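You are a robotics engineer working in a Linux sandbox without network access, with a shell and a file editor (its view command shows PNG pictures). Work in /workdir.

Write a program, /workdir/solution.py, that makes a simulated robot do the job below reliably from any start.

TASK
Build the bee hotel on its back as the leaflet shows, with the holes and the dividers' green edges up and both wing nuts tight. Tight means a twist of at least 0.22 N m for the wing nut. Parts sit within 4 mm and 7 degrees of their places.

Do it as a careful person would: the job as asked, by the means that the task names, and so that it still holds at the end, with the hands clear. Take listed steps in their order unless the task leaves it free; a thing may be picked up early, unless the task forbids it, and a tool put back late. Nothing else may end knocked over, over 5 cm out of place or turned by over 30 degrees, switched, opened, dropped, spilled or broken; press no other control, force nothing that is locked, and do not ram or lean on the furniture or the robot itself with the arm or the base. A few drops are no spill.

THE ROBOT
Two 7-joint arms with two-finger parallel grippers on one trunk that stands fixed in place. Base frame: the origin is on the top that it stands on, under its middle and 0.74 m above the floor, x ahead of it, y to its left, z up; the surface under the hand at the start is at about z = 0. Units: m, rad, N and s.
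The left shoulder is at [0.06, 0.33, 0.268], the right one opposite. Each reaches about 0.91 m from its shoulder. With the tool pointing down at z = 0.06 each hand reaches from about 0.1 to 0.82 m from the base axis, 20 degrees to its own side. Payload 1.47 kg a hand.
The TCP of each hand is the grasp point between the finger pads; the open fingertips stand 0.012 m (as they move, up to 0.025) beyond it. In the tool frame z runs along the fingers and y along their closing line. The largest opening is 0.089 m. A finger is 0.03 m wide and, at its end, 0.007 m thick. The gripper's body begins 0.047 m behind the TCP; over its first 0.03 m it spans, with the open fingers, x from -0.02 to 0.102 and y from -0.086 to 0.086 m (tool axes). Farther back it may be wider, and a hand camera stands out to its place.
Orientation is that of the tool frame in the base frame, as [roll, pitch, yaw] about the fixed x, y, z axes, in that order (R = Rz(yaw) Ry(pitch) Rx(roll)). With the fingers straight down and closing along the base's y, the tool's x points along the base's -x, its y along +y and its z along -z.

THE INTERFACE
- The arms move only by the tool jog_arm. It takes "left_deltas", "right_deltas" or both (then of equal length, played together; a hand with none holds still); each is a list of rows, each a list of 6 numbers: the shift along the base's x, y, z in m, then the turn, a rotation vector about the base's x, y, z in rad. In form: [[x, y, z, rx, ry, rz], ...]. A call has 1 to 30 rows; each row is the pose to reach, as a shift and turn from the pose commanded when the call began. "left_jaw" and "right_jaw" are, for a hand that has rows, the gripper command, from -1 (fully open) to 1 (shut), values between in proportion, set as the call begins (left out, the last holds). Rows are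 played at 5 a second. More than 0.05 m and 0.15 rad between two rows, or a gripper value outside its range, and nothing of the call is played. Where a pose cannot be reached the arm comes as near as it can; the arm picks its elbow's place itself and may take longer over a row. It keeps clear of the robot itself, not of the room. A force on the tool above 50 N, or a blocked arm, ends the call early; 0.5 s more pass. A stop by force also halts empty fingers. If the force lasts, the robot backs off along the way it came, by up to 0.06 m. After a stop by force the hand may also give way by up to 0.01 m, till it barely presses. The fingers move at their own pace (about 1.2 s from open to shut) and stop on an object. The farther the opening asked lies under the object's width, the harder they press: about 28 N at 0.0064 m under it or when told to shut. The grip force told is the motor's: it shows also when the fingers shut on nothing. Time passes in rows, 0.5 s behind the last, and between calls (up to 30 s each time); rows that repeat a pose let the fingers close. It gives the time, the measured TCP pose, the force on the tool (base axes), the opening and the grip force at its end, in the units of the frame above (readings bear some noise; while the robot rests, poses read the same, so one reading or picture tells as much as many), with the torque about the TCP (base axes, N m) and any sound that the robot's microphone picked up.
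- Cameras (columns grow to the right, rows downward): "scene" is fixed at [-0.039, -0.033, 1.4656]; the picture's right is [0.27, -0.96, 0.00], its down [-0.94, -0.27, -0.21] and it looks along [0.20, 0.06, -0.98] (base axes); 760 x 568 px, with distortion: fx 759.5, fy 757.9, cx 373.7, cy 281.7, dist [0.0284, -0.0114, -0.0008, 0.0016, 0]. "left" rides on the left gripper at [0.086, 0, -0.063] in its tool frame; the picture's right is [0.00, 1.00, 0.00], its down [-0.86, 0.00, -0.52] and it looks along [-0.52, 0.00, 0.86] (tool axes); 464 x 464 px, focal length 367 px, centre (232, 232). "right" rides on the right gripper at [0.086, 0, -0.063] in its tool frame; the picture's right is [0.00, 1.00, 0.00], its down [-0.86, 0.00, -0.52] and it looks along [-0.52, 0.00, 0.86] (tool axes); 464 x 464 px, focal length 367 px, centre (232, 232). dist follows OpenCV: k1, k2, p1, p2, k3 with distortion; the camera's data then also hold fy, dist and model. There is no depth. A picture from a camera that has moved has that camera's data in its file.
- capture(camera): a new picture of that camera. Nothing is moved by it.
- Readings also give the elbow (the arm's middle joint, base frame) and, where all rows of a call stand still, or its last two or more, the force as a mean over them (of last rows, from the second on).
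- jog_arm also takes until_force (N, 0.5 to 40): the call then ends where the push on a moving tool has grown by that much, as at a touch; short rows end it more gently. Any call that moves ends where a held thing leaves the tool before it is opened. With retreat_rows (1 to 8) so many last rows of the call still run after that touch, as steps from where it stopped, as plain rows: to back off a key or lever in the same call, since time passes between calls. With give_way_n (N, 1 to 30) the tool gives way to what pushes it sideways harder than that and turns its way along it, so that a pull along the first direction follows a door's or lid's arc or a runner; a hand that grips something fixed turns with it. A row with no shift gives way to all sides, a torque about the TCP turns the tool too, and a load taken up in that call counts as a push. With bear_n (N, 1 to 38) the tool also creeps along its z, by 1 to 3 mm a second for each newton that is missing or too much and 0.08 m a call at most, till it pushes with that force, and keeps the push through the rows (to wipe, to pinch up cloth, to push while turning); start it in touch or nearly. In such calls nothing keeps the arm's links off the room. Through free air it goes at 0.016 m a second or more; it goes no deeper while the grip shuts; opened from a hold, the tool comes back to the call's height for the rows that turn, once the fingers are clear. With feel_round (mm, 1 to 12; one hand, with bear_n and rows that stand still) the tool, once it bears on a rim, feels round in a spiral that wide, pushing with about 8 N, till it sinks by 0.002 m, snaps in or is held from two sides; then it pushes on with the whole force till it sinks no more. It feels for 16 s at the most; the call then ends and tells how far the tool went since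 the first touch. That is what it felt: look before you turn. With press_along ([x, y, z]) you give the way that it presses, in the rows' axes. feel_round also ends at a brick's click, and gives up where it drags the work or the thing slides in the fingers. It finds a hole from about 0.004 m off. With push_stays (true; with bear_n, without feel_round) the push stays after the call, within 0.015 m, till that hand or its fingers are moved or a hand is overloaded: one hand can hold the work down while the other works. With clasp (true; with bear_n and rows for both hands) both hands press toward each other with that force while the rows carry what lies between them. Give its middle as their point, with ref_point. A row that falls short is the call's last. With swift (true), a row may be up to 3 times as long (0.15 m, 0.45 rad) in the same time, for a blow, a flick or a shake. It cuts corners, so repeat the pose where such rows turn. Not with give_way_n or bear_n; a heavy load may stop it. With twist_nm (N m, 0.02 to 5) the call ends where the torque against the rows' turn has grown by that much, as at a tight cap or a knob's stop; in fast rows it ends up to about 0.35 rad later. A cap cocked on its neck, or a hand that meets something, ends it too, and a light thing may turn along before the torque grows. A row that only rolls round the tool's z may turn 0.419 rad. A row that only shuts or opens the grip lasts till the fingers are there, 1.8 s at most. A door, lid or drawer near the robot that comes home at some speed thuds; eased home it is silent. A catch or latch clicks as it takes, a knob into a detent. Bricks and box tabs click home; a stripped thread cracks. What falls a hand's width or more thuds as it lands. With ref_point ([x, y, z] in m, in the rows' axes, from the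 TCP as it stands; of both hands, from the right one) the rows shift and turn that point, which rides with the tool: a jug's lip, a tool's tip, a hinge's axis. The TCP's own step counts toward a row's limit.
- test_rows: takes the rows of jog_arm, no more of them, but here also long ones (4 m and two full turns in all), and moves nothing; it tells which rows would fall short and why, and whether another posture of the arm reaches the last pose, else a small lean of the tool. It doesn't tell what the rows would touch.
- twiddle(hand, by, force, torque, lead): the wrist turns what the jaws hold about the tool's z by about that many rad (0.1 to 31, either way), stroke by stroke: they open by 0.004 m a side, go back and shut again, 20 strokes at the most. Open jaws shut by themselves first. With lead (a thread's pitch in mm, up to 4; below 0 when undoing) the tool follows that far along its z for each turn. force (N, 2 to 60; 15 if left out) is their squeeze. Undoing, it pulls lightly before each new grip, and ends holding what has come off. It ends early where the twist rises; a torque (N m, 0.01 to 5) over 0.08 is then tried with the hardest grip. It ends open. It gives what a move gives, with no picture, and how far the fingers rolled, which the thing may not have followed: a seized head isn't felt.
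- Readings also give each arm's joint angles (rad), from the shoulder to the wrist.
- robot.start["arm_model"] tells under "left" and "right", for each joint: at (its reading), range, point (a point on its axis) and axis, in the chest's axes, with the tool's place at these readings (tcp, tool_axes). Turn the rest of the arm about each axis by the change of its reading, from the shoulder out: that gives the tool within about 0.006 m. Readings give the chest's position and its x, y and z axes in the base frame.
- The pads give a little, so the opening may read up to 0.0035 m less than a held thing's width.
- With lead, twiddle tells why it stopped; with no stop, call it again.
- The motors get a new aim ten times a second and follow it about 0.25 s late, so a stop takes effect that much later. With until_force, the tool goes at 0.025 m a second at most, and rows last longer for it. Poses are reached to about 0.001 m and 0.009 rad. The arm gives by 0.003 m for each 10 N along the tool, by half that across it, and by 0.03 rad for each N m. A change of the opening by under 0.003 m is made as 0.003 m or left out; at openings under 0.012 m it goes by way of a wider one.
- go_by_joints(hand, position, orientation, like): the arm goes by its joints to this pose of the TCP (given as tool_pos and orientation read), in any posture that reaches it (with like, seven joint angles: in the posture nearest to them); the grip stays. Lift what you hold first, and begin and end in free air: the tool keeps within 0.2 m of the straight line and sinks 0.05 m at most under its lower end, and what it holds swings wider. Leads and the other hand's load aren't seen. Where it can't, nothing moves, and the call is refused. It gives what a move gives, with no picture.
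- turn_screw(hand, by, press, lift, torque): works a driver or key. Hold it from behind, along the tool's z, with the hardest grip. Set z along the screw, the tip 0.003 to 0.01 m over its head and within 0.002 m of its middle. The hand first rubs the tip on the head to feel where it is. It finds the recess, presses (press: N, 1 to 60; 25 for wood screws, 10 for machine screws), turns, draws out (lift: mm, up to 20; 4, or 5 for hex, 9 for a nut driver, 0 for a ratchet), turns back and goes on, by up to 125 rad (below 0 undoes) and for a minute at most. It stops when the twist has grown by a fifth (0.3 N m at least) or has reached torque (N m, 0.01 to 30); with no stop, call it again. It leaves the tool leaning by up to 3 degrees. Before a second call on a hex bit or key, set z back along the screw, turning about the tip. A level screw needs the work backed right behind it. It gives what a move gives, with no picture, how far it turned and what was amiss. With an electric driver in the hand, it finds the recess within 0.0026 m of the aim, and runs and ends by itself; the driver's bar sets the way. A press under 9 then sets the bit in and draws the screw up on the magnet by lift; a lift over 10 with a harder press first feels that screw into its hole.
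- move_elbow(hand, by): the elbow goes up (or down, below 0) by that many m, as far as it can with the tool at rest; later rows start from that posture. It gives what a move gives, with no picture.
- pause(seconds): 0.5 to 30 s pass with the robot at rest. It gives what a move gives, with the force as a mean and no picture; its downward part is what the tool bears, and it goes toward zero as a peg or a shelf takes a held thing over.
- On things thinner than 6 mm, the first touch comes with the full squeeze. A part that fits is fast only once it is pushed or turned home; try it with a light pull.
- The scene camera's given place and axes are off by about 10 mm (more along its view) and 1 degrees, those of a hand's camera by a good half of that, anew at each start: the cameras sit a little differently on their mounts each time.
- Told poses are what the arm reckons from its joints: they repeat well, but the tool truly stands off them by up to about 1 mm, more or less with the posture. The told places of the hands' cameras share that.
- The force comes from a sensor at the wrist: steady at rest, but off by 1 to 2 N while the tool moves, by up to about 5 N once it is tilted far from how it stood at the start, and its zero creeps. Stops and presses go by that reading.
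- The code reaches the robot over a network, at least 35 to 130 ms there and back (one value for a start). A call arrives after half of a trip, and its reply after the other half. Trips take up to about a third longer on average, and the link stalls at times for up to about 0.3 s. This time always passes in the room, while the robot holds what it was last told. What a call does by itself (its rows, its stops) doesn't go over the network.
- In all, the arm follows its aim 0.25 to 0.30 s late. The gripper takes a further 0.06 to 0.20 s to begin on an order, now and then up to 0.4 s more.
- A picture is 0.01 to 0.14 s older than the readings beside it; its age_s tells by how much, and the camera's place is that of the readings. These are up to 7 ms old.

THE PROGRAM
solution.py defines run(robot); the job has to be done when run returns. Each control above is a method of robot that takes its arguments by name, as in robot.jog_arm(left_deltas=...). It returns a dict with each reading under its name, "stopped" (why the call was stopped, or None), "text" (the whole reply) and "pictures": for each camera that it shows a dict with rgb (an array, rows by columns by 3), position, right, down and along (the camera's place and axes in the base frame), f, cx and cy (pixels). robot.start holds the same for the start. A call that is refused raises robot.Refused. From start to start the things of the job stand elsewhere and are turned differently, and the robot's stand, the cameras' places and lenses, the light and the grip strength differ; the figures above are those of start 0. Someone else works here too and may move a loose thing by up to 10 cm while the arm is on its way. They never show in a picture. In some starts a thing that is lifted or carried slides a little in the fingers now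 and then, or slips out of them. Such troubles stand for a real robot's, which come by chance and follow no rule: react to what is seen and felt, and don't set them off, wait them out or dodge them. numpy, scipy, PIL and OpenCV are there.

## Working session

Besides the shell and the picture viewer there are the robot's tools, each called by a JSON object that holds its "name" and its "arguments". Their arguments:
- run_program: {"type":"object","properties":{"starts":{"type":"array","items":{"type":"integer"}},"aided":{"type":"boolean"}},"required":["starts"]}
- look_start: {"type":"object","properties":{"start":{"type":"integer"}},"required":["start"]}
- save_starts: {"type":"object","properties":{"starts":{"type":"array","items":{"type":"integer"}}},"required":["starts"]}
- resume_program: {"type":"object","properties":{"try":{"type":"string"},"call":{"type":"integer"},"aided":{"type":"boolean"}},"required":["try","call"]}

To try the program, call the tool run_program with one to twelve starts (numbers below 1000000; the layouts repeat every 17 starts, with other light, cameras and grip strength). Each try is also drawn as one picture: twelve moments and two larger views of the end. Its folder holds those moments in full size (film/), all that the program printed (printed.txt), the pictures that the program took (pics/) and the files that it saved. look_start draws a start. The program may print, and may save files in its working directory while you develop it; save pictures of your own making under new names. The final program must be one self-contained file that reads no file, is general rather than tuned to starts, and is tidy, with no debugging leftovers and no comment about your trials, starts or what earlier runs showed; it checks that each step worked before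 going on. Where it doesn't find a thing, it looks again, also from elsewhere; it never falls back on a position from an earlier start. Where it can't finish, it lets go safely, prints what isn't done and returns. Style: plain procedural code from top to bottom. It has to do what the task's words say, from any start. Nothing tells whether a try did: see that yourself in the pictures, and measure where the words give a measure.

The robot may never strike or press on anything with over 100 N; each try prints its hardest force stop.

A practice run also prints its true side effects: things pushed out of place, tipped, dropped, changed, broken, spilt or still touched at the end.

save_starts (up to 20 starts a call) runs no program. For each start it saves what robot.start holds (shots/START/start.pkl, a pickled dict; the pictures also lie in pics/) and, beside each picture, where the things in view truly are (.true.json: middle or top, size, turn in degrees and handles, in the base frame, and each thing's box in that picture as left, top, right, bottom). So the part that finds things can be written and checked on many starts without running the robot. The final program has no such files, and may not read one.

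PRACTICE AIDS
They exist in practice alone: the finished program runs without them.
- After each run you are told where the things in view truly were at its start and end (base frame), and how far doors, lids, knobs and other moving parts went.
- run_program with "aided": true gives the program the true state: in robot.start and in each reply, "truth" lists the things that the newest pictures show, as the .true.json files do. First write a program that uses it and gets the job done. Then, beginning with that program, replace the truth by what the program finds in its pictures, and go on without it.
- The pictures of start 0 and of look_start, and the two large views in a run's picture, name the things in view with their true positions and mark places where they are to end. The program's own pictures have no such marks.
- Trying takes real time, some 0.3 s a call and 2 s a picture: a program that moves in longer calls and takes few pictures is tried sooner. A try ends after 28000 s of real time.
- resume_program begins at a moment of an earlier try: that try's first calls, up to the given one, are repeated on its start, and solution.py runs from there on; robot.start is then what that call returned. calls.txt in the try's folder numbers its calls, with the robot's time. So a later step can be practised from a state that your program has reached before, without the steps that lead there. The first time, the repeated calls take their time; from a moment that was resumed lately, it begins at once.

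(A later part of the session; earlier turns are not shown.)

```bash
cd /workdir && cat src/30_motion.py src/40_plan.py
```

```text
# ---------------------------------------------------------------- moving

def call(name, **arguments):
    state['calls'] = state.get('calls', 0) + 1  #DEV
    reply = getattr(state['robot'], name)(**arguments)
    if 'left_tool_pos' in reply:
        state['reading'] = reply
    if reply.get('truth'):  #DEV
        state['truth'] = reply['truth']  #DEV
    if reply.get('stopped'):  #DEV
        log('   stop:', reply['stopped'][:110])  #DEV
    return reply


def measured(hand):
    pose = rigid(state['reading'][hand + '_tool_pos'])
    pose[:3, :3] = Rotation.from_euler('xyz', state['reading'][hand + '_orientation']).as_matrix()
    return pose


def opening(hand):
    return state['reading'][hand + '_width']


def force(hand):
    return np.array(state['reading'][hand + '_contact_force'])


def jaw_for(width):
    return float(np.clip(1 - 2 * width / FULL_OPENING, -1, 1))


def rows_for(hand, poses):
    """Absolute poses as rows: shifts and turns from the commanded pose."""
    start = state['aim'][hand]
    rows, before = [], np.zeros(3)
    for pose in poses:
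        turn = turn_of(pose @ inverse(start))
        if norm(turn) > 1e-6:
            other = turn * (1 - 2 * PI / norm(turn))
            turn = min((turn, other), key=lambda t: norm(t - before))
        before = turn
        rows.append([float(v) for v in np.r_[pose[:3, 3] - start[:3, 3], turn]])
    return rows


def play(hand, poses, width=None, **options):
    """Run through the poses. Returns why the arm stopped, or None where it got to the end."""
    while poses:
        turns = np.cumsum([norm(turn_of(b @ inverse(a)))
                           for a, b in zip([state['aim'][hand]] + poses[:29], poses[:30])])
        count = max(1, int(np.sum(turns < 3.2)))
        part, poses = poses[:count], poses[count:]
        arguments = dict(options, **{hand + '_deltas': rows_for(hand, part)})
        if width is not None:
            arguments[hand + '_jaw'] = jaw_for(width)
        stopped = call('jog_arm', **arguments)['stopped']
        miss = inverse(part[-1]) @ measured(hand)
        if not stopped and (norm(miss[:3, 3]) > 0.012 or norm(turn_of(miss)) > 0.06):
            stopped = 'fell short'
            log('   fell short', miss[:3, 3], turn_of(miss), state['reading'][hand + '_joint angles'])  #DEV
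        if stopped or 'bear_n' in options or 'give_way_n' in options:
            state['aim'][hand] = measured(hand)
        else:
            state['aim'][hand] = part[-1]
        if stopped:
            return stopped
    return None


def line(start, end, step=0.04, turn_step=0.13):
    shift, turn = end[:3, 3] - start[:3, 3], turn_of(end @ inverse(start))
    count = int(max(1, np.ceil(norm(shift) / step), np.ceil(norm(turn) / turn_step)))
    poses = []
    for share in np.arange(1, count + 1) / count:
        pose = rigid(turn=turn * share) @ start
        pose[:3, 3] = start[:3, 3] + shift * share
        poses.append(pose)
    return poses


def move(hand, end, step=0.03, rest=1, **options):
    return play(hand, line(state['aim'][hand], end, step) + [end] * rest, **options)


def set_opening(hand, width):
    """Open or shut the fingers where they are, and wait till they have stopped."""
    for _ in range(3):
        before = opening(hand)
        play(hand, [state['aim'][hand]], width=width)
        if abs(opening(hand) - before) < 0.5 * MM or abs(opening(hand) - width) < 1 * MM:
            break
    return opening(hand)


def wrist_roll(hand, pose):
    """How far the last joint stands from its middle at this pose, roughly."""
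    lean, heading = lean_and_heading(pose)
    return wrap(heading - azimuth(hand, apply(pose, (0, 0, -0.247))))


def swing(hand, start, end, roll):
    """Poses from start to end that pass outside the arm's column and don't wind the wrist up."""
    (lean0, heading0), (lean1, heading1) = lean_and_heading(start), lean_and_heading(end)
    wrists = [apply(pose, (0, 0, -0.247)) for pose in (start, end)]
    wanted = wrist_roll(hand, end) - roll + azimuth(hand, wrists[1]) - azimuth(hand, wrists[0])
    turn = wanted + wrap(heading1 - heading0 - wanted)
    nearest = min(0.3, radius(hand, start[:3, 3]), radius(hand, end[:3, 3]))
    count = int(max(1, np.ceil(norm(end[:3, 3] - start[:3, 3]) / 0.04),
                    np.ceil(np.hypot(turn, norm(lean1 - lean0)) / 0.13)))
    poses = [start]
    for share in np.arange(1, count + 1) / count:
        position = start[:3, 3] * (1 - share) + end[:3, 3] * share
        centre = SHOULDER[hand][:2]
        position[:2] = centre + (position[:2] - centre) * max(1, nearest / radius(hand, position))
        pose = rigid(position, lean0 * (1 - share) + lean1 * share) @ tool_pose((0, 0, 0), heading0 + turn * share)
        poses += line(poses[-1], pose, 0.048, 0.145)
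    return poses[1:]


def present_roll(hand):
    joint = SIDE[hand] * state['reading'][hand + '_joint angles'][6]
    return joint + wrap(wrist_roll(hand, state['aim'][hand]) - joint)


def in_reach(hand, poses):
    """Ask the robot whether the arm can follow these poses from where it stands."""
    picked = sorted(set(np.linspace(0, len(poses) - 1, min(len(poses), 28)).round().astype(int)))
    rows = rows_for(hand, poses)
    try:
        reply = call('test_rows', **{hand + '_deltas': [rows[i] for i in picked]})
    except state['robot'].Refused as e:
        log('   test refused', str(e)[:150])  #DEV
        return False
    if 'fall short' in reply['text']:  #DEV
        log('   test:', poses[-1][:3, 3], reply['text'][reply['text'].find('('):][:130])  #DEV
    return 'fall short' not in reply['text']


def by_joints(hand, pose):
    """Go to a pose high in free air, in an easy posture."""
    like = [-SIDE[hand] * azimuth(hand, pose[:3, 3]), -0.2, 0, 1.9, 0, 1.4, SIDE[hand] * wrist_roll(hand, pose)]
    angles = Rotation.from_matrix(pose[:3, :3]).as_euler('xyz')
    try:
        stopped = call('go_by_joints', hand=hand, position=[float(v) for v in pose[:3, 3]],
                       orientation=[float(v) for v in angles], like=[float(v) for v in like])['stopped']
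    except state['robot'].Refused as e:
        log('   by_joints refused', str(e)[:150])  #DEV
        return False
    state['aim'][hand] = measured(hand) if stopped else pose
    return not stopped


# ---------------------------------------------------------------- keeping clear

def lattice(xs, ys, zs):
    return np.stack(np.meshgrid(xs, ys, zs), -1).reshape(-1, 3) * MM


def hand_points(width):
    """Points on the outside of the hand, in the tool's frame."""
    half, tip = width / 2 / MM, fingertip(width) / MM
    parts = [lattice(np.linspace(20, 102, 8), np.linspace(-28, 28, 5), [-47]), lattice([102], [-28, 0, 28], [-65, -85, -105]),
             lattice([-20, 20], np.linspace(-50, 50, 7), [-47]), lattice([-40, 40], [-55, 0, 55], [-77, -110, -150])]
    for s in (1, -1):
        parts += [lattice(np.linspace(-15.5, 15.5, 4), [s * half, s * (half + 8)], [tip, tip - 11]),
                  lattice(np.linspace(-17.5, 17.5, 4), s * (half + np.array([10, 20])), [tip - 22]),
                  lattice(np.linspace(-17.5, 17.5, 4), [s * (half + 36)], np.linspace(tip - 34, -75, 5))]
    parts += [np.array([(x, y, z) for x, y in ring(r, 10)]) * MM for r, z in ((48, -190), (70, -240), (70, -290))]
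    return np.vstack(parts)


def held_points(hand):
    held = state['held']
    return apply(held['grip'], KINDS[held['kind']]['hull']) if held and held['hand'] == hand else np.zeros((0, 3))


def obstacles(*left_out):
    posts = [prism(circle(0, 0, 62, 12), 0, 90), prism(circle(0, 0, 35, 8), 0, 900)]
    posts += [prism(circle(60, y, r, 12), 0, z) for y in (330, -330) for r, z in ((64, 15), (50, 300))]
    return posts + state['rack'] + bulk_of([t for t in state['things'] if not any(t is other for other in left_out)])


def clearance(poses, points, solids):
    """The least room between the solids and points that ride through these poses."""
    cloud = np.vstack([apply(pose, points) for pose in poses])
    return min(float((cloud @ planes[:, :3].T + planes[:, 3]).max(1).min()) for planes in solids)


def backed_off(pose, distance):
    """Back along the fingers, or straight up where the hand lies nearly level."""
    return shifted(pose, -pose[:3, 2] * distance if pose[2, 2] < -0.8 else (0, 0, distance))


def within_reach(hand, pose):
    """The pose, moved clear of both arms' shoulders and near enough to keep the elbow bent."""
    for side in (OTHER[hand], hand):
        wrist = apply(pose, (0, 0, -0.247)) - SHOULDER[side]
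        most = 0.065 + np.sqrt(0.63 ** 2 - wrist[2] ** 2) if side == hand else np.inf
        pose = shifted(pose, np.r_[wrist[:2], 0] * (np.clip(norm(wrist[:2]), 0.27, most) / norm(wrist[:2]) - 1))
    return pose


def ways_to(hand, goal, lowest):
    """Poses that lead to the goal: straight, then higher and higher, then with the hand turning at a free spot."""
    start, roll = state['aim'][hand], present_roll(hand)
    for height in [z for z in (0, 0.2, 0.27, 0.33) if z >= lowest]:
        first, last = [within_reach(hand, backed_off(pose, height - pose[2, 3])) if pose[2, 3] < height else pose
                       for pose in (start, goal)]
        yield [first] + swing(hand, first, last, roll) + [goal]
    rolls = np.clip([roll, wrist_roll(hand, last)], -2.8, 2.8)
    for x, y in ((0.36, 0.1), (0.4, 0.3), (0.34, -0.1)):
        spot = (x, y * SIDE[hand], 0.33)
        before, after = [tool_pose(spot, azimuth(hand, spot) + turn) for turn in rolls]
        yield ([first] + swing(hand, first, before, roll) + swing(hand, before, after, rolls[0])
               + swing(hand, after, last, rolls[1]) + [goal])


def route(hand, goal, lowest=0):
    """A way to the goal on which the hand and its load touch nothing, or None."""
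    start, solids = state['aim'][hand], obstacles()
    points = np.vstack([hand_points(opening(hand)), held_points(hand)])
    at_ends = min(clearance([start], points, solids), clearance([goal], points, solids))
    best, best_room = None, min(0.012, at_ends) - 2 * MM
    for way in ways_to(hand, goal, lowest):
        poses = [start]
        for pose in way:
            if not np.allclose(pose, poses[-1], atol=1e-6):
                poses += line(poses[-1], pose, 0.049, 0.148)
        room = clearance([start] + [pose for a, b in zip(poses, poses[1:]) for pose in line(a, b, 0.02)], points, solids)
        if room > best_room:
            best, best_room = poses[1:] + [goal], room + 2 * MM
        if room >= min(0.03, at_ends) - 2 * MM:
            break
    return best


def awkwardness(hand, pose):
    """A rough measure of how hard this pose is for the arm."""
    wrist, roll = apply(pose, (0, 0, -0.247)), abs(wrist_roll(hand, pose))
    own, other = radius(hand, wrist), radius(OTHER[hand], wrist)
    return (25 * max(0, 0.235 - own) + 50 * max(0, 0.19 - min(own, other)) + 12 * max(0, own - 0.6)
            + 30 * max(0, own - 0.66) + 0.1 * roll ** 2 + 2 * max(0, roll - 2.3))


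def parking(hand):
    return tool_pose((0.25, 0.70 * SIDE[hand], 0.33), 1.1 * SIDE[hand])


def park(hand):
    """Take the arm out of the other's way, beside the table."""
    spot = parking(hand)
    if norm((state['aim'][hand] - spot)[:3, 3]) > 0.03:
        rise(hand)
        poses = route(hand, spot)
        if not (poses and in_reach(hand, poses) and not play(hand, poses)) and not by_joints(hand, spot):
            raise Trouble('the %s arm cannot get out of the way' % hand)


def rise(hand):
    if state['aim'][hand][2, 3] < 0.25:
        move(hand, within_reach(hand, backed_off(state['aim'][hand], 0.27 - state['aim'][hand][2, 3])), rest=0)


def straighten(hand):
    """Bring the arm into an easy posture high over its own side of the table."""
    ready = tool_pose((0.34, 0.25 * SIDE[hand], 0.36), 0)
    if norm((state['aim'][hand] - ready)[:3, 3]) > 0.01:
        rise(hand)
        if state['aim'][hand][0, 3] > 0.38 and radius(hand, state['aim'][hand][:3, 3]) > 0.38:
            move(hand, shifted(state['aim'][hand], (0.36 - state['aim'][hand][0, 3], 0, 0.04)), rest=0)
        by_joints(hand, ready)


def twisted(hand):
    joints = state['reading'][hand + '_joint angles']
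    return max(abs(joints[0]), abs(joints[2]), abs(joints[4])) > 2.2


def go_to_best(options):
    """Options are (cost, hand, poses, anything). Goes to the first pose of the cheapest one whose poses can all be
    reached, and returns that option; None where there is none."""
    options = sorted(options, key=lambda option: option[0])[:14]
    for second_round in (False, True):
        for option in options:
            _, hand, stations, _ = option
            park(OTHER[hand])
            if second_round or twisted(hand) and not state['held']:
                log('   NOTE straighten', hand, second_round, state['reading'][hand + '_joint angles'])  #DEV
                straighten(hand)
            poses = route(hand, stations[0], 0.27 if second_round else 0)
            onward = [pose for a, b in zip(stations, stations[1:]) for pose in line(a, b)]
            if poses is None:  #DEV
                log('   no route', hand, stations[0][:3, 3])  #DEV
            if poses and in_reach(hand, poses + onward):
                stopped = play(hand, poses)
                if not stopped:
                    return option
                check_hold()
    return None


def check_hold():
    held = state['held']
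    if held and opening(held['hand']) < held['width'] - 4 * MM:
        raise Trouble('the %s has slipped out of the fingers' % held['kind'])


# ---------------------------------------------------------------- looking

def look(hand):
    reply = call('capture', camera=hand)
    view = make_view(reply['pictures'][hand], hand, measured(hand), opening(hand))
    pickle.dump(dict(P=reply['pictures'][hand], truth=reply.get('truth'), tool=measured(hand), width=opening(hand), hand=hand, mount=state['mount'], cast=state['cast'], things=state['things'], held=state['held'], done=state['done']), open('v%03d_%s.pkl' % (state['calls'], hand), 'wb'))  #DEV
    return view


def facing(point, distance, heading, tilt):
    """The tool pose from which the camera looks at a point."""
    pose = tool_pose((0, 0, 0), heading, tilt)
    return shifted(pose, np.asarray(point) - apply(pose @ CAMERA, (0, 0, distance)))


def views_from(hand, poses):
    """Pictures from those of the poses that can be reached."""
    park(OTHER[hand])
    for pose in poses:
        way = route(hand, pose)
        if way and in_reach(hand, way) and not play(hand, way, width=FULL_OPENING):
            yield look(hand)


def survey_poses(hand, places):
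    return [tool_pose((x, y * SIDE[hand], z), heading * SIDE[hand], tilt) for x, y, z, heading, tilt in places]


FIRST_LOOKS = [(0.36, 0.42, 0.38, 0.2, 0.15), (0.46, 0.36, 0.38, 0, 0.45), (0.45, 0.08, 0.38, -0.2, 0.45),
               (0.34, 0.12, 0.38, -0.3, 0.1)]
MORE_LOOKS = [(0.2, 0.02, 0.33, -1.4, 0.35), (0.3, 0.2, 0.3, -0.9, 0.2), (0.26, 0.5, 0.33, 0.9, 0.2),
              (0.45, 0.5, 0.35, 1.2, 0.4), (0.55, 0.36, 0.38, 0, 0.6), (0.42, 0.2, 0.35, 1.3, 0.3),
              (0.36, -0.05, 0.36, -2.2, 0.3)]


def note_all(views, names):
    for group in (['case'], ['guard', 'long divider'], ('short divider',) + INSERTS, NUTS):
        for view in views:
            note(view, [name for name in group if name in names])


def check_camera(hand, guess):
    """Look at the case from all sides to find the camera's true place. Returns the case's pose."""
    middle = apply(guess, (0, 0.016, 0.073))
    poses = [facing(middle, distance, azimuth(hand, middle) + turn, tilt) for distance, turn, tilt in
             ((0.27, -2, 0), (0.26, -0.7, 0.5), (0.27, 0, 0), (0.38, 0.7, 0.1), (0.27, 2, 0))]
    return calibrate_camera(list(views_from(hand, poses[::-SIDE[hand]])), guess)


def take_stock():
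    """Look over the table with both hands, check each camera on the case, and list what is there."""
    for hand in sorted(HANDS, key=lambda hand: -abs(measured(hand)[1, 3])):
        if not by_joints(hand, parking(hand)):
            park(hand)
    unchecked = list(HANDS)
    for places in (FIRST_LOOKS, MORE_LOOKS, FIRST_LOOKS + MORE_LOOKS):
        views = []
        for hand in ('right', 'left'):
            own = list(views_from(hand, survey_poses(hand, places)))
            if hand not in state['cast']:
                state['cast'][hand] = np.median([colour / colour.mean() for colour in map(table_colour, own)], 0)
            views += own
        note_leaflet(views)
        found = [match for view in views for match in matches(view, 'case', None, 0, 0)]
        try:
            if not found:
                raise Trouble('the case is nowhere to be seen')
            state['things'] = things('leaflet') + [{'kind': 'case', 'pose': max(found, key=lambda match: match[0])[1]}]
            while unchecked:
                things('case')[0]['pose'] = check_camera(unchecked[0], things('case')[0]['pose'])
                unchecked.pop(0)
            break
        except Trouble as trouble:
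            log('   trouble', trouble)  #DEV
            reason = trouble
    else:
        raise reason
    note_leaflet(views)
    note_all(views, ('guard', 'lying nut') + DIVIDERS + INSERTS)
    state['rack'] = [placed([box(-48, 48, -20, 20, -6, 18)], thing['pose'])[0] for thing in things(*DIVIDERS)]
    log('stock', [(t['kind'], np.round(t['pose'][:2, 3], 3).tolist()) for t in state['things']])  #DEV


def search_for(names, near=None):
    """Look around, first where it was last, till a thing of one of these kinds is known."""
    first = min(HANDS, key=lambda hand: abs(state['aim'][hand][1, 3] if near is None else near[1] - SHOULDER[hand][1]))
    if near is not None:
        spot = (near[0], near[1], 0.04)
        rounds = [(first, [facing(spot, 0.36, azimuth(first, spot) + turn, tilt) for turn, tilt in ((0, 0.3), (1.5, 0.1), (-1.5, 0.1))])]
    else:
        rounds = []
    rounds += [(hand, survey_poses(hand, places)) for places in (FIRST_LOOKS, MORE_LOOKS) for hand in (first, OTHER[first])]
    for hand, poses in rounds:
        for view in views_from(hand, poses):
            note_all([view], names)
            if things(*names):
                return
    raise Lost('no %s is to be seen' % names[0])
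```

```bash
cd /workdir && cat src/50_parts.py
```

```text
# ---------------------------------------------------------------- picking up

def grip_at(point, heading, tilt, width):
    """The tool pose that has the middle of the fingertips at this point once they are shut to this width."""
    return tool_pose(np.array(point) * MM, heading, tilt) @ rigid((0, 0, -fingertip(width)))


def grips_for(name):
    """The width of the part between the fingers, the opening to come with, and (cost, tool pose in its frame)."""
    tilts = (0, -0.2, -0.35, -0.5, 0.2, 0.35)
    if name in DIVIDERS:
        ways = ((0, 0.55, 22, 52), (0.5, 0.7, 19, 53), (1.5, 0, 28, 47), (2.5, -0.3, 28, 47))
        return 6 * MM, 20 * MM, [
            (cost, grip_at(((-offset if name == 'short divider' else 8) * np.cos(heading), 0, z), heading, tilt, 6 * MM))
            for heading in (0, PI) for cost, tilt, offset, z in ways]
    if name == 'guard':
        return 20 * MM, 38 * MM, [(0, grip_at((25 * np.cos(heading), 0, 7.5), heading, 0, 20 * MM)) for heading in (0, PI)]
    if name in INSERTS:
        headings = np.arange(0, 2 * PI - 0.01, PI / 2 if name == 'block' else PI / 6)
        return 47 * MM, 62 * MM, [(2 * abs(tilt), grip_at((0, 0, 47), heading, tilt, 47 * MM))
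                                  for heading in headings for tilt in tilts]
    if name == 'standing nut':
        return 38 * MM, 52 * MM, [(0, grip_at((0, 0, 2), heading, 0, 38 * MM)) for heading in (PI / 2, -PI / 2)]
    ways = ((0, 0, -10), (0.4, -0.15, -6), (0.8, -0.3, -3), (1.5, -0.45, 1), (0.6, 0.15, -10), (1.5, 0.3, -10), (3, 0.5, -10))
    if name != 'lying nut':
        ways = ((0, -0.15, -4), (0.5, -0.3, 2), (1.5, 0, -10), (3, 0.3, -13), (4, 0.5, -13))
    return 38 * MM, 52 * MM, [
        (cost + 4 * abs(skew), grip_at((0, y, 0.8 + 15 * abs(np.sin(tilt))), skew - PI / 2, tilt, 38 * MM))
        for skew in (0, 0.17, -0.17) for cost, tilt, y in ways]


def screened(thing, pose):
    """Whether something else stands between the hand's camera at this pose and the thing."""
    top = apply(thing['pose'], [(0, 0, KINDS[thing['kind']]['level'])])
    return hidden((pose @ CAMERA)[:3, 3], top, obstacles(thing))[0]


def crowding(room):
    return 0.15 * max(0, 12 * MM - room) / MM


def grasp_options(thing, place):
    """Each free grip for each hand, with a cost that also looks ahead to the thing's place in the case."""
    _, gap, grips = grips_for(thing['kind'])
    options, solids, points = [], obstacles(thing), hand_points(gap)
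    goal = (case_pose() @ place)[:3, 3]
    ahead = {hand: 0.4 * (abs(state['aim'][hand][1, 3]) > 0.65) + 10 * max(0, 0.28 - radius(hand, goal))
             + awkwardness(hand, tool_pose(goal, azimuth(hand, goal))) for hand in HANDS}
    for cost, grip in grips:
        pose = thing['pose'] @ grip
        hover = backed_off(pose, 0.085)
        room = clearance(line(hover, pose, 0.012), points, solids)
        if thing['kind'] in DIVIDERS or room > 1 * MM:
            cost += sum(weight * screened(thing, backed_off(pose, back)) for weight, back in ((0.5, 0), (1, 0.032), (5, 0.085)))
            for hand in HANDS:
                failures = sum(hand == other and norm((tried - pose)[:3]) < 0.3 for other, tried in state['tried'])
                total = cost + crowding(room) + awkwardness(hand, pose) + ahead[hand] + 0.5 * failures
                options.append((total, hand, [hover, pose], grip))
    return options


def case_pose():
    return things('case')[0]['pose']


def descend(hand, end, steps, limit):
    """Go straight to the end pose till something is touched. steps: (till this far from the end, row length)."""
    start, poses = state['aim'][hand], []
    total = norm((end - start)[:3, 3])
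    for left, step in steps:
        if left < total:
            stop = shifted(end, (start - end)[:3, 3] * left / total)
            poses += line(poses[-1] if poses else start, stop, step)
    return play(hand, poses + [end], until_force=limit)


def look_for(thing, view):
    """Follow a thing in a new picture. Returns how it has moved; where it isn't seen, it is struck off the list."""
    name, before = thing['kind'], thing['pose']
    names = INSERTS if name in INSERTS else NUTS if name in NUTS else [name]
    if not any(thing is seen for seen in note(view, names, before[:3, 3])):
        thing['pose'], share = locate(view, name, before, 5 * MM, MM)
        log('   NOTE not recognised, share there', share)  #DEV
        if share < max(0.5, KINDS[name]['least'][1] - 0.2):
            forget(thing)
            raise Trouble('the %s is not where it was' % name)
    if thing['kind'] != name:
        raise Trouble('the %s does not stand as it did' % name)
    return inverse(before) @ thing['pose']


def pick_up(thing, place):
    """Grip the thing and lift it a little. Returns the hand that holds it."""
    name = thing['kind']
    width, gap, _ = grips_for(name)
    for _ in range(3):
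        option = go_to_best(grasp_options(thing, place))
        if option is None:
            raise Trouble('the %s cannot be reached' % name)
        _, hand, _, grip = option
        log('pick', name, hand, 'cost', option[0], 'at', thing['pose'][:2, 3], 'lean', norm(lean_and_heading(grip)[0]))  #DEV
        if opening(hand) < gap:
            set_opening(hand, FULL_OPENING)
        change = look_for(thing, look(hand))
        if norm(change[:3, 3]) < 0.012 and abs(yaw_of(change)) < 0.15:
            break
    state['tried'].append((hand, thing['pose'] @ grip))
    for distance in (0.032, 0):
        pose = backed_off(thing['pose'] @ grip, distance)
        if distance:
            move(hand, pose, step=0.015, width=gap, rest=2)
            set_opening(hand, gap)
        elif descend(hand, pose, [(0, 0.003)], 5):
            raise Trouble('the fingers met something on their way to the %s' % name)
        if screened(thing, pose):
            continue
        now, share = locate(look(hand), name, thing['pose'], 3 * MM, 0.6 * MM, bulk_of(things('case')))
        log('   near', distance, share, (inverse(thing['pose']) @ now)[:2, 3] / MM, yaw_of(inverse(thing['pose']) @ now), true_miss(name, now))  #DEV
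        if share < 0.35:
            raise Trouble('the %s is not between the fingers' % name)
        if distance:
            thing['pose'] = now
    held_width = set_opening(hand, 0)
    log('   width', held_width, 'force', force(hand))  #DEV
    if not -4.5 * MM < held_width - width < 2.5 * MM:
        raise Trouble('the grip on the %s is not as it should be' % name)
    forget(thing)
    state['held'] = {'kind': name, 'grip': inverse(grip), 'width': held_width, 'hand': hand, 'home': thing['pose']}
    lifted = shifted(state['aim'][hand], (0, 0, 0.03))
    play(hand, line(state['aim'][hand], lifted, 0.008) + line(lifted, backed_off(lifted, 0.05), 0.02))
    check_hold()
    return hand


def measure_grip(view):
    """Find how the held part now sits in the fingers: it can slide along the pads and pivot between them.
    The camera hardly sees a divider pivot or a nut's depth, so these are left as they were."""
    held = state['held']
    name, pads = held['kind'], rigid((0, 0, fingertip(held['width']) - 7 * MM))
    view, start = edge_view(view, name), view['tool'] @ pads
    shape = moved_shape(KINDS[name]['shape'], inverse(pads) @ held['grip'])
    slides = (0, 1, 5) if name == 'standing nut' else (0, 1, 2, 5)
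    pose, share = start, 0
    for axes, reach, margin in ((slides, 0, 0), (slides, 14, 0.03), (slides + (4,), 0, 0.07), (slides + (4,), 12, 0.12)):
        if share + margin < 1 and not (4 in axes and name in DIVIDERS):
            ranges = {axis: (reach * MM, MM) if axis < 3 else (0.4, 0.02) for axis in (0, 2, 4) if axis in axes}
            guess = search_pose(view, shape, start, ranges) if reach else start
            other, other_share = fit_pose(view, shape, guess, axes, spans=(6, 4, 3, 2, 2))
            if other_share > share + margin:
                pose, share = other, other_share
    change = inverse(start) @ pose
    pose = pose @ inverse(pads) @ held['grip']
    log('   in hand', share, np.round(change[:3, 3] / MM, 1), np.degrees(turn_of(change)).round(1), 'width', view['width'], true_miss(name, pose))  #DEV
    if share < 0.45:
        raise Trouble('the %s does not sit in the fingers as it should' % name)
    held['grip'] = inverse(view['tool']) @ pose
    return pose


def true_miss(name, pose):  #DEV
    key = 'wing nut' if name in NUTS else {'case': 'hotel case'}.get(name, name)  #DEV
    mid = apply(pose, {'case': (0, 0.031, 0.0525)}.get(name, (0, 0, KINDS[name]['height'] / 2)))  #DEV
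    ts = [t for t in state.get('truth') or [] if key in t['name']]  #DEV
    if not ts: return ''  #DEV
    t = min(ts, key=lambda t: norm(t['centre'] - mid))  #DEV
    return 'TRUE %s yaw %.1f tilt %s' % (np.round((t['centre'] - mid) / MM, 1), np.degrees(wrap(np.radians(t['yaw']) - yaw_of(pose), KINDS[name]['period'])), t['tilt'])  #DEV


# ---------------------------------------------------------------- putting into the case

TRIES = [(0, 0), (0, 0), (1.3, 0), (-1.3, 0), (0, 0), (0, 1), (0, -1), (2.6, 0), (-2.6, 0)]


def measure_case(view, blockers=(), reach=0.004):
    """Follow the case in a close view. Returns whether it was seen there."""
    shape = FILLED_CASE if state['done'] else EMPTY_CASE
    case = things('case')[0]
    blockers = list(blockers) + [solid for name, place in state['done']
                                 for solid in placed(KINDS[name]['bulk'], case['pose'] @ place)]
    pose, share = fit_pose(view, shape, case['pose'], (0, 1, 5), blockers)
    guess = search_pose(view, shape, case['pose'], {0: (reach, MM), 1: (reach, MM), 5: (5 * reach, 0.01)}, blockers)
    other, other_share = fit_pose(view, shape, guess, (0, 1, 5), blockers)
    if other_share > share + 0.05:
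        pose, share = other, other_share
    change = inverse(case['pose']) @ pose
    log('   case', share, change[:2, 3] / MM, np.degrees(yaw_of(change)), true_miss('case', pose))  #DEV
    if share > 0.5:
        case['pose'] = pose
    return share > 0.5


def find_case_again(hand):
    """Look for the case as a whole with this hand, which is empty."""
    middle = apply(case_pose(), (0, 0.016, 0.073))
    poses = [facing(middle, 0.38, azimuth(hand, middle) + turn, tilt) for turn, tilt in ((0, 0.3), (1.2, 0.1), (-1.2, 0.1))]
    for view in views_from(hand, poses):
        if note(view, ['case']):
            return
    raise Trouble('the case is not where it was')


def aim_at(hand, place, height):
    """Bring the held part this high above its place in the case, going by new pictures of both.
    Close above the case the guard hides it, so there the first picture has to do."""
    name = state['held']['kind']
    for attempt in range(3):
        check_hold()
        view = look(hand)
        part = measure_grip(view)
        if not (attempt and name == 'guard' or measure_case(view, placed(KINDS[name]['bulk'], part), 0.008)):
            return False
        goal = shifted(case_pose() @ place, (0, 0, height)) @ inverse(state['held']['grip'])
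        goal = goal @ inverse(view['tool']) @ state['aim'][hand]
        change = inverse(state['aim'][hand]) @ goal
        move(hand, goal, step=0.012, rest=1)
        if norm(change[:3, 3]) < 0.012 and norm(turn_of(change)) < 0.03:
            break
    return True


def place_options(hand, places, entry):
    """Each way round of each place, with the cost of the hand's pose there."""
    held, options = state['held'], []
    period = KINDS[held['kind']]['period']
    tall = [solid for solid in FILLED_CASE['solids'] if solid[-2, 3] < -0.076]
    solids = obstacles(things('case')[0]) + placed(tall, case_pose())
    points = hand_points(held['width'] + 0.012)
    for place in places:
        for turn in np.arange(0, 2 * PI - 0.01, period):
            turned = place @ flat(0, 0, turn)
            pose = case_pose() @ turned @ inverse(held['grip'])
            if held['kind'] in INSERTS:
                pose = shifted(pose, (0, 0, RIM + 1.5 * MM - apply(pose, hand_points(held['width']))[:, 2].min()))
            hover = shifted(case_pose() @ turned, (0, 0, entry + 0.04)) @ inverse(held['grip'])
            room = clearance(line(hover, pose, 0.012), points, solids)
            if room > 1 * MM:
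                options.append((crowding(room) + awkwardness(hand, pose), hand, [hover, pose], (place, turned)))
    return options


def put_in(hand, places):
    """Lower the held part into one of these places and let go. Returns the place."""
    name = state['held']['kind']
    for _ in range(3):
        entry = (STUD_TOP - 6 * MM if name == 'guard' else RIM) - places[0][2, 3]
        option = go_to_best(place_options(hand, places, entry))
        if option is None:
            raise Trouble('the place of the %s cannot be reached' % name)
        place, turned = option[3]
        x, y = TRIES[state['misses'] % len(TRIES)]
        log('put', name, 'cost', option[0], place[:2, 3], x, y)  #DEV
        if not aim_at(hand, turned @ flat(x * MM, y * MM, 0), entry + 5 * MM):
            find_case_again(OTHER[hand])
            continue
        start = state['aim'][hand]
        depth = entry + 5 * MM
        if name in INSERTS:
            depth = apply(start, hand_points(opening(hand)))[:, 2].min() - RIM - 1.5 * MM
        end = shifted(start, (0, 0, -depth - (0 if name in INSERTS else 1.5 * MM)))
        descend(hand, end, [(depth - 12 * MM, 1.5 * MM), (6 * MM, 4 * MM), (0, 1.5 * MM)], 5)
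        short = measured(hand)[2, 3] - (start[2, 3] - depth)
        log('   down: short by', short / MM, 'force', force(hand))  #DEV
        check_hold()
        if short < 3.5 * MM:
            let_go(hand)
            return place
        state['misses'] += 1
        move(hand, shifted(start, (0, 0, 0.01)), step=0.012)
    raise Trouble('the %s does not go into its place' % name)


def let_go(hand):
    set_opening(hand, state['held']['width'] + 0.014)
    state['held'] = None
    start = state['aim'][hand]
    clear = backed_off(start, 0.03)
    play(hand, line(start, clear, 0.012))
    move(hand, backed_off(clear, 0.055), width=FULL_OPENING, rest=3)


def sits_in_place(view, name, place):
    pose, share = locate(view, name, case_pose() @ place, 4 * MM, 0.8 * MM)
    change = inverse(case_pose() @ place) @ pose
    log('   sits', name, share, change[:2, 3] / MM, np.degrees(yaw_of(change)), true_miss(name, pose))  #DEV
    return share > 0.5 and norm(change[:3, 3]) < 3.5 * MM


def press_home(hand, name, place):
    """Where the picture leaves a doubt, press lightly on the part with the shut fingers and feel its height."""
    top = apply(case_pose() @ place, (0, 0, KINDS[name]['height'] + fingertip(0)))
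    poses = [tool_pose(top, yaw_of(case_pose()) + turn * PI / 2) for turn in range(4)]
    option = go_to_best([(awkwardness(hand, pose), hand, [shifted(pose, (0, 0, 0.08)), pose], None) for pose in poses])
    if option is None:
        raise Lost('the %s cannot be checked in its place' % name)
    above, pose = option[2]
    set_opening(hand, 0)
    descend(hand, shifted(pose, (0, 0, -8 * MM)), [(0.02, 0.004), (0, 0.002)], 8)
    height = (measured(hand) - pose)[2, 3]
    log('   NOTE pressed', height / MM)  #DEV
    move(hand, above)
    set_opening(hand, FULL_OPENING)
    if height > 3.5 * MM:
        raise Lost('the %s is stuck above its place' % name)
    if height < -6 * MM:
        raise Trouble('the %s is not in its place' % name)


def put_back(hand):
    """Set the held part down where it was taken from."""
    held = state['held']
    pose = held['home'] @ inverse(held['grip'])
    if not go_to_best([(0, hand, [shifted(pose, (0, 0, 0.035)), pose], None)]):
        pose = at_height(state['aim'][hand], pose[2, 3])
    for side in (0, 1.5, -1.5, 3, -3):
        end = shifted(pose @ rigid((0, side * MM, 0)), (0, 0, -8 * MM))
        play(hand, line(state['aim'][hand], at_height(end, max(state['aim'][hand][2, 3], pose[2, 3] + 0.03))))
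        descend(hand, end, [(0.035, 0.005), (0, 0.002)], 4)
        log('   NOTE put back', (measured(hand) - pose)[:3, 3] / MM)  #DEV
        if held['kind'] not in DIVIDERS or measured(hand)[2, 3] - pose[2, 3] < 7 * MM:
            break
    let_go(hand)
    state['things'].append({'kind': held['kind'], 'pose': held['home']})


def free_hands():
    """After a mishap: set down what is still held, and take the hands up and away."""
    try:
        if state['held']:
            check_hold()
            put_back(state['held']['hand'])
    except Trouble as trouble:
        log('TROUBLE', trouble)  #DEV
    state['held'] = None
    for hand in HANDS:
        if state['aim'][hand][2, 3] < 0.2:
            set_opening(hand, max(opening(hand), 0.006) + 0.014)
            move(hand, backed_off(state['aim'][hand], 0.05), step=0.015)
            rise(hand)


def nearest(names, place):
    """The loose thing of these kinds that is easiest to take; it is searched for where none is known."""
    if not things(*names):
        search_for(names, state['last seen'])
    thing = min(things(*names), key=lambda t: min([option[0] for option in grasp_options(t, place)] + [99]))
    state['last seen'] = thing['pose'][:3, 3]
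    return thing


def fit_part(name, places):
    """Fetch a part of this kind, put it in one of the places and see that it sits there."""
    hand = pick_up(nearest([name], places[0]), places[0])
    place = put_in(hand, places)
    view = look(hand)
    measure_case(view, placed(KINDS[name]['bulk'], case_pose() @ place))
    if not sits_in_place(view, name, place):
        press_home(hand, name, place)
    return place
```

```bash
cd /workdir && cat src/60_nuts.py src/90_run.py
```

```text
# ---------------------------------------------------------------- the wing nuts

PITCH, NUT_SEAT, TIGHT = 1.25 * MM, 96 * MM, 0.34


def stand_nut_up(nut, stud):
    """Take a lying nut by its wing tips, tip it up at a free spot till it can only settle on its base, and let go."""
    hand = pick_up(nut, stud)
    in_hand, options, solids = state['held']['grip'] @ LYING_NUTS[nut['kind']], [], obstacles()
    tilt = min(1.3, np.arctan2(in_hand[0, 2], -in_hand[2, 2]) - 0.37)
    for x in (0.36, 0.42, 0.48):
        for y in np.array([0.34, 0.4, 0.46]) * SIDE[hand]:
            heading = azimuth(hand, (x, y)) - SIDE[hand] * 1.4
            pose = tool_pose((0, 0, 0), heading, tilt)
            base = apply(pose @ in_hand, np.c_[ring(8, 24), np.zeros(24)] * MM)
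            pose = shifted(pose, (x - base[:, 0].mean(), y - base[:, 1].mean(), -base[:, 2].min()))
            stations = [tool_pose((x, y, 0.2), heading), shifted(pose, (0, 0, 0.08)), pose]
            room = clearance([p for a, b in zip(stations, stations[1:]) for p in line(a, b)], hand_points(0.07), solids)
            if room > 5 * MM:
                cost = crowding(room - 0.05) + 3 * np.hypot(x - 0.45, abs(y) - 0.4)
                options.append((cost, hand, stations, flat(x, y, heading + PI / 2)))
    option = go_to_best(options)
    if option is None:
        raise Trouble('there is no free spot to stand a wing nut up')
    above, over, pose = option[2]
    log('stand at', tilt, option[3][:2, 3], option[0], state['reading'][hand + '_joint angles'])  #DEV
    stopped = play(hand, line(above, over) + line(over, shifted(pose, (0, 0, 0.008)), 0.015))
    log('   tilted', state['reading'][hand + '_joint angles'], state['reading'][hand + '_elbow'])  #DEV
    check_hold()
    if stopped:
        raise Trouble('the hand cannot tip the wing nut up')
    descend(hand, shifted(pose, (0, 0, -MM)), [(0, MM)], 3)
    log('   set down', (measured(hand) - pose)[:3, 3] / MM, force(hand))  #DEV
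    set_opening(hand, 0.06)
    state['held'] = None
    state['things'].append({'kind': 'standing nut', 'pose': option[3]})
    play(hand, line(state['aim'][hand], over, 0.02) + line(over, above))


def twist(hand, angle, step, **options):
    """Turn clockwise about the fingers' axis, sinking with the thread; a turn back keeps the height."""
    start, count = state['aim'][hand], int(np.ceil(abs(angle) / step))
    turns = np.arange(1, count + 1) * angle / count
    return play(hand, [start @ rigid((0, 0, max(0, turn) * PITCH / (2 * PI)), (0, 0, turn)) for turn in turns], **options)


def torque(hand):
    return state['reading'][hand + '_moment'][2]


def has_caught(hand):
    """Try the nut with a light pull, in small steps. One that is on the thread keeps the hand from rising."""
    level = at_height(state['aim'][hand], measured(hand)[2, 3])
    for lift in np.array([1.8, 3, 4.5, 6.5]) * MM:
        move(hand, shifted(level, (0, 0, lift)), step=MM, rest=2)
        log('   pull', lift / MM, (measured(hand) - level)[2, 3] / MM, force(hand), opening(hand))  #DEV
        if lift - (measured(hand) - level)[2, 3] > 1.6 * MM:
            move(hand, level)
            return True
    return False


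def start_nut(hand, stud):
    """Set the held nut on the stud and turn it till the thread has it. Returns the nut's pose."""
    for _ in range(5):
        options = []
        for turn in np.arange(12) * PI / 6:
            place = stud @ flat(0, 0, turn)
            pose = case_pose() @ place @ inverse(state['held']['grip'])
            facing_case = -np.sign(stud[0, 3]) * np.cos(yaw_of(pose) - yaw_of(case_pose()))
            cost = awkwardness(hand, pose) + awkwardness(hand, pose @ flat(0, 0, PI / 2)) - 1.5 * facing_case
            options.append((cost, hand, [shifted(pose, (0, 0, 0.04)), pose, pose @ flat(0, 0, PI / 2)], place))
        option = go_to_best(options)
        if option is None:
            raise Trouble('the stud cannot be reached')
        log('nut on', stud[0, 3], 'cost', option[0])  #DEV
        if not (aim_at(hand, option[3], 0.02) and aim_at(hand, option[3], 6 * MM)):
            find_case_again(OTHER[hand])
            continue
        above = state['aim'][hand]
        free = force(hand)  #DEV
        descend(hand, shifted(above, (0, 0, -10 * MM)), [(0, 0.7 * MM)], 3)
        log('   touch', (measured(hand) - above)[:3, 3] / MM, force(hand) - free)  #DEV
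        touch = shifted(above, (0, 0, measured(hand)[2, 3] - above[2, 3]))
        move(hand, shifted(touch, (0, 0, -0.7 * MM)))
        twist(hand, PI / 2, 0.12, twist_nm=0.12)
        log('   first turn', (measured(hand) - above)[:3, 3] / MM, force(hand) - free, torque(hand), opening(hand))  #DEV
        if has_caught(hand):
            nut = state['aim'][hand] @ state['held']['grip']
            set_opening(hand, 0.05)
            state['held'] = None
            return flat(*nut[:2, 3], yaw_of(nut), nut[2, 3])
        move(hand, shifted(state['aim'][hand], (0, 0, 0.02)), step=0.01)
        check_hold()
        slid = (touch @ state['held']['grip'])[2, 3] - STUD_TOP
        state['held']['grip'] = shifted(state['held']['grip'], (0, 0, max(slid, -MM)))
    raise Trouble('the wing nut does not catch the thread')


def over_wings(nut, heading):
    return tool_pose(apply(nut, (0, 0, 13 * MM + fingertip(3 * MM))), heading)


def stroke_start(hand, nut):
    """The wrist's roll from which half a turn is free of the robot and of all else."""
    level, roll = over_wings(nut, yaw_of(state['aim'][hand])), present_roll(hand)
    solids, points = obstacles(things('case')[0]), hand_points(0.05)
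    for first in PI / 2 + np.array([0, 0.4, -0.4, 0.8, -0.8, 1.1, -1.1]):
        rolls = np.r_[np.linspace(roll, first + 0.1, 8), np.linspace(first + 0.1, first - PI - 0.1, 14)]
        poses = [level @ flat(0, 0, roll - other) for other in rolls]
        if clearance(poses, points, solids) > 5 * MM and in_reach(hand, poses):
            return first
    raise Trouble('the hand has no room to turn the wing nut')


def wing_grip(hand, nut, first):
    """Turn the open fingers back to both sides of the wings, as near to the given roll as may be, and shut them."""
    heading, most = yaw_of(state['aim'][hand]), first + 0.08 - present_roll(hand)
    back = most - (heading + most - yaw_of(nut)) % PI
    turns = np.linspace(0, back, int(abs(back) / 0.4) + 2)
    if play(hand, [over_wings(nut, heading + turn) for turn in turns]):
        raise Trouble('the hand cannot turn back over the wing nut')
    if not 1.5 * MM < set_opening(hand, 0) < 7 * MM:
        raise Trouble('the wings of the nut are not between the fingers')


def tighten(hand, slack):
    """Turn on in small steps till three readings in a row show the wanted twist. Returns their mean."""
    readings = []
    while len(readings) < 3 or (np.mean(readings[-3:]) <= TIGHT and len(readings) < 22):
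        play(hand, [state['aim'][hand] @ flat(0, 0, 0.025)] * 2)
        readings.append(torque(hand) - slack)
    log('      proof', np.round(readings, 2).tolist())  #DEV
    return np.mean(readings[-3:])


def screw_down(hand, nut):
    """Turn the nut down in half turns till it takes the wanted twist."""
    first = stroke_start(hand, nut['pose'])
    log('   strokes from', first)  #DEV
    for _ in range(22):
        slack = torque(hand)
        wing_grip(hand, nut['pose'], first)
        start, angle = state['aim'][hand], max(0.1, present_roll(hand) - first + PI)
        stopped = twist(hand, angle, 0.27, twist_nm=0.13)
        log('   stroke', round(angle, 2), 'z', nut['pose'][2, 3] / MM, force(hand), torque(hand) - slack, slack, opening(hand), state['reading'][hand + '_joint angles'][6], true_miss('standing nut', nut['pose']))  #DEV
        reached = tighten(hand, slack) if stopped or torque(hand) - slack > 0.12 else 0
        turn = (yaw_of(start) - yaw_of(measured(hand)) + 1) % (2 * PI) - 1
        nut['pose'] = nut['pose'] @ flat(0, 0, -turn, max(-turn * PITCH / (2 * PI), NUT_SEAT - MM - nut['pose'][2, 3]))
        set_opening(hand, 0.05)
        if reached > TIGHT:
            return
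    raise Trouble('the wing nut does not get tight')


def back_to_nut(nut):
    """Look at a nut that was left on its stud and bring the open fingers round it. Returns the hand."""
    options = []
    for hand in HANDS:
        for roll in (0, 1.2, -1.2):
            pose = over_wings(nut['pose'], azimuth(hand, nut['pose'][:3, 3]) + roll)
            failures = sum(hand == other for other in nut['hands'])
            options.append((awkwardness(hand, pose) + failures, hand, [shifted(pose, (0, 0, 0.06)), pose], None))
    option = go_to_best(options)
    if option is None:
        raise Trouble('the wing nut on its stud cannot be reached')
    hand = option[1]
    nut['hands'].append(hand)
    set_opening(hand, FULL_OPENING)
    view = look(hand)
    measure_case(view, reach=0.015)
    stud = at_height(case_pose() @ nut['stud'], nut['pose'][2, 3])
    found = recognise(view, 'standing nut', stud[:3, 3], 0.01, stud[2, 3])
    if not found:
        state['started'] = None
        raise Trouble('the wing nut is not on its stud')
    log('   back to nut', found[0][0], (found[0][2] - stud)[:3, 3] / MM, true_miss('standing nut', found[0][2]))  #DEV
    nut['pose'] = flat(*stud[:2, 3], yaw_of(found[0][2]), stud[2, 3])
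    set_opening(hand, 0.05)
    if descend(hand, over_wings(nut['pose'], yaw_of(state['aim'][hand])), [(0, 0.004)], 5):
        raise Trouble('the fingers met something on their way to the wing nut')
    return hand


def fit_nut(studs):
    """Fetch a wing nut, set it on one of the studs and screw it tight; after a mishap go on with the same nut."""
    if state['started']:
        hand = back_to_nut(state['started'])
    else:
        if not things('standing nut') and nearest(NUTS, studs[0])['kind'] in LYING_NUTS:
            stand_nut_up(nearest(LYING_NUTS, studs[0]), studs[0])
        hand = pick_up(nearest(['standing nut'], studs[0]), studs[0])
        stud = min(studs, key=lambda stud: abs(radius(hand, (case_pose() @ stud)[:3, 3]) - 0.45))
        state['started'] = {'stud': stud, 'pose': start_nut(hand, stud), 'hands': [hand]}
    nut = state['started']
    screw_down(hand, nut)
    look(hand)  #DEV
    log('tight at', nut['pose'][2, 3] / MM, true_miss('standing nut', nut['pose']))  #DEV
    move(hand, shifted(state['aim'][hand], (0, 0, 0.06)), width=FULL_OPENING)
    if nut['pose'][2, 3] > NUT_SEAT + 4 * MM:
        raise Lost('a wing nut is tight before it has reached the guard')
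    measure_case(look(hand), reach=0.015)
    return nut['stud']
# ---------------------------------------------------------------- the job

def cell(x, y, yaw=0.0):
    return flat(x * MM, y * MM, yaw, FLOOR)


STEPS = [('long divider', [cell(0, 0)]),
         ('short divider', [cell(-28, 0, PI / 2), cell(28, 0, PI / 2)]),
         ('block', [cell(-56, 28), cell(56, -28)]),
         ('log', [cell(-56, -28), cell(56, 28)]),
         ('cane bundle', [cell(0, 28), cell(0, -28)]),
         ('guard', [flat(0, 0, 0, 76 * MM)]),
         ('standing nut', [flat(STUD_X, 0, 0, STUD_TOP), flat(-STUD_X, 0, 0, STUD_TOP)])]


def free_places(places):
    return [place for place in places if not any(np.allclose(place, taken) for _, taken in state['done'])]


def begin(robot):
    state.update(robot=robot, reading=robot.start, things=[], rack=[], done=[], held=None, cast={},
                 mount={hand: CAMERA for hand in HANDS})
    state['aim'] = {hand: measured(hand) for hand in HANDS}


def checkpoint():  #DEV
    pickle.dump({k: v for k, v in state.items() if k not in ('robot', 'reading')}, open('state%03d.pk' % state['calls'], 'wb'))  #DEV
    log('checkpoint', len(state['done']))  #DEV


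def fit_next(name, places):
    """Fit one part, starting over after each mishap."""
    state.update({'tried': [], 'misses': 0, 'last seen': None, 'started': None})
    mishaps = []
    while True:
        try:
            state['done'].append((name, fit_nut(places) if name in NUTS else fit_part(name, places)))
            return
        except Trouble as trouble:
            log('TROUBLE', trouble)  #DEV
            checkpoint()  #DEV
            free_hands()
            mishaps.append(str(trouble))
            if isinstance(trouble, Lost) or mishaps.count(mishaps[-1]) > 3 or len(mishaps) > 9:
                raise


def run(robot):
    begin(robot)
    try:
        if 'RESUME' in globals(): state.update(RESUME); globals().update(take_stock=lambda: None)  #DEV
        take_stock()
        checkpoint()  #DEV
        for name, places in STEPS:
            while free_places(places):
                fit_next(name, free_places(places))
                checkpoint()  #DEV
    except Trouble as trouble:
        print('Not finished:', trouble)
        return  #DEV
    except Exception:  #DEV
        print(traceback.format_exc())  #DEV
    for hand in HANDS:
        park(hand)
```

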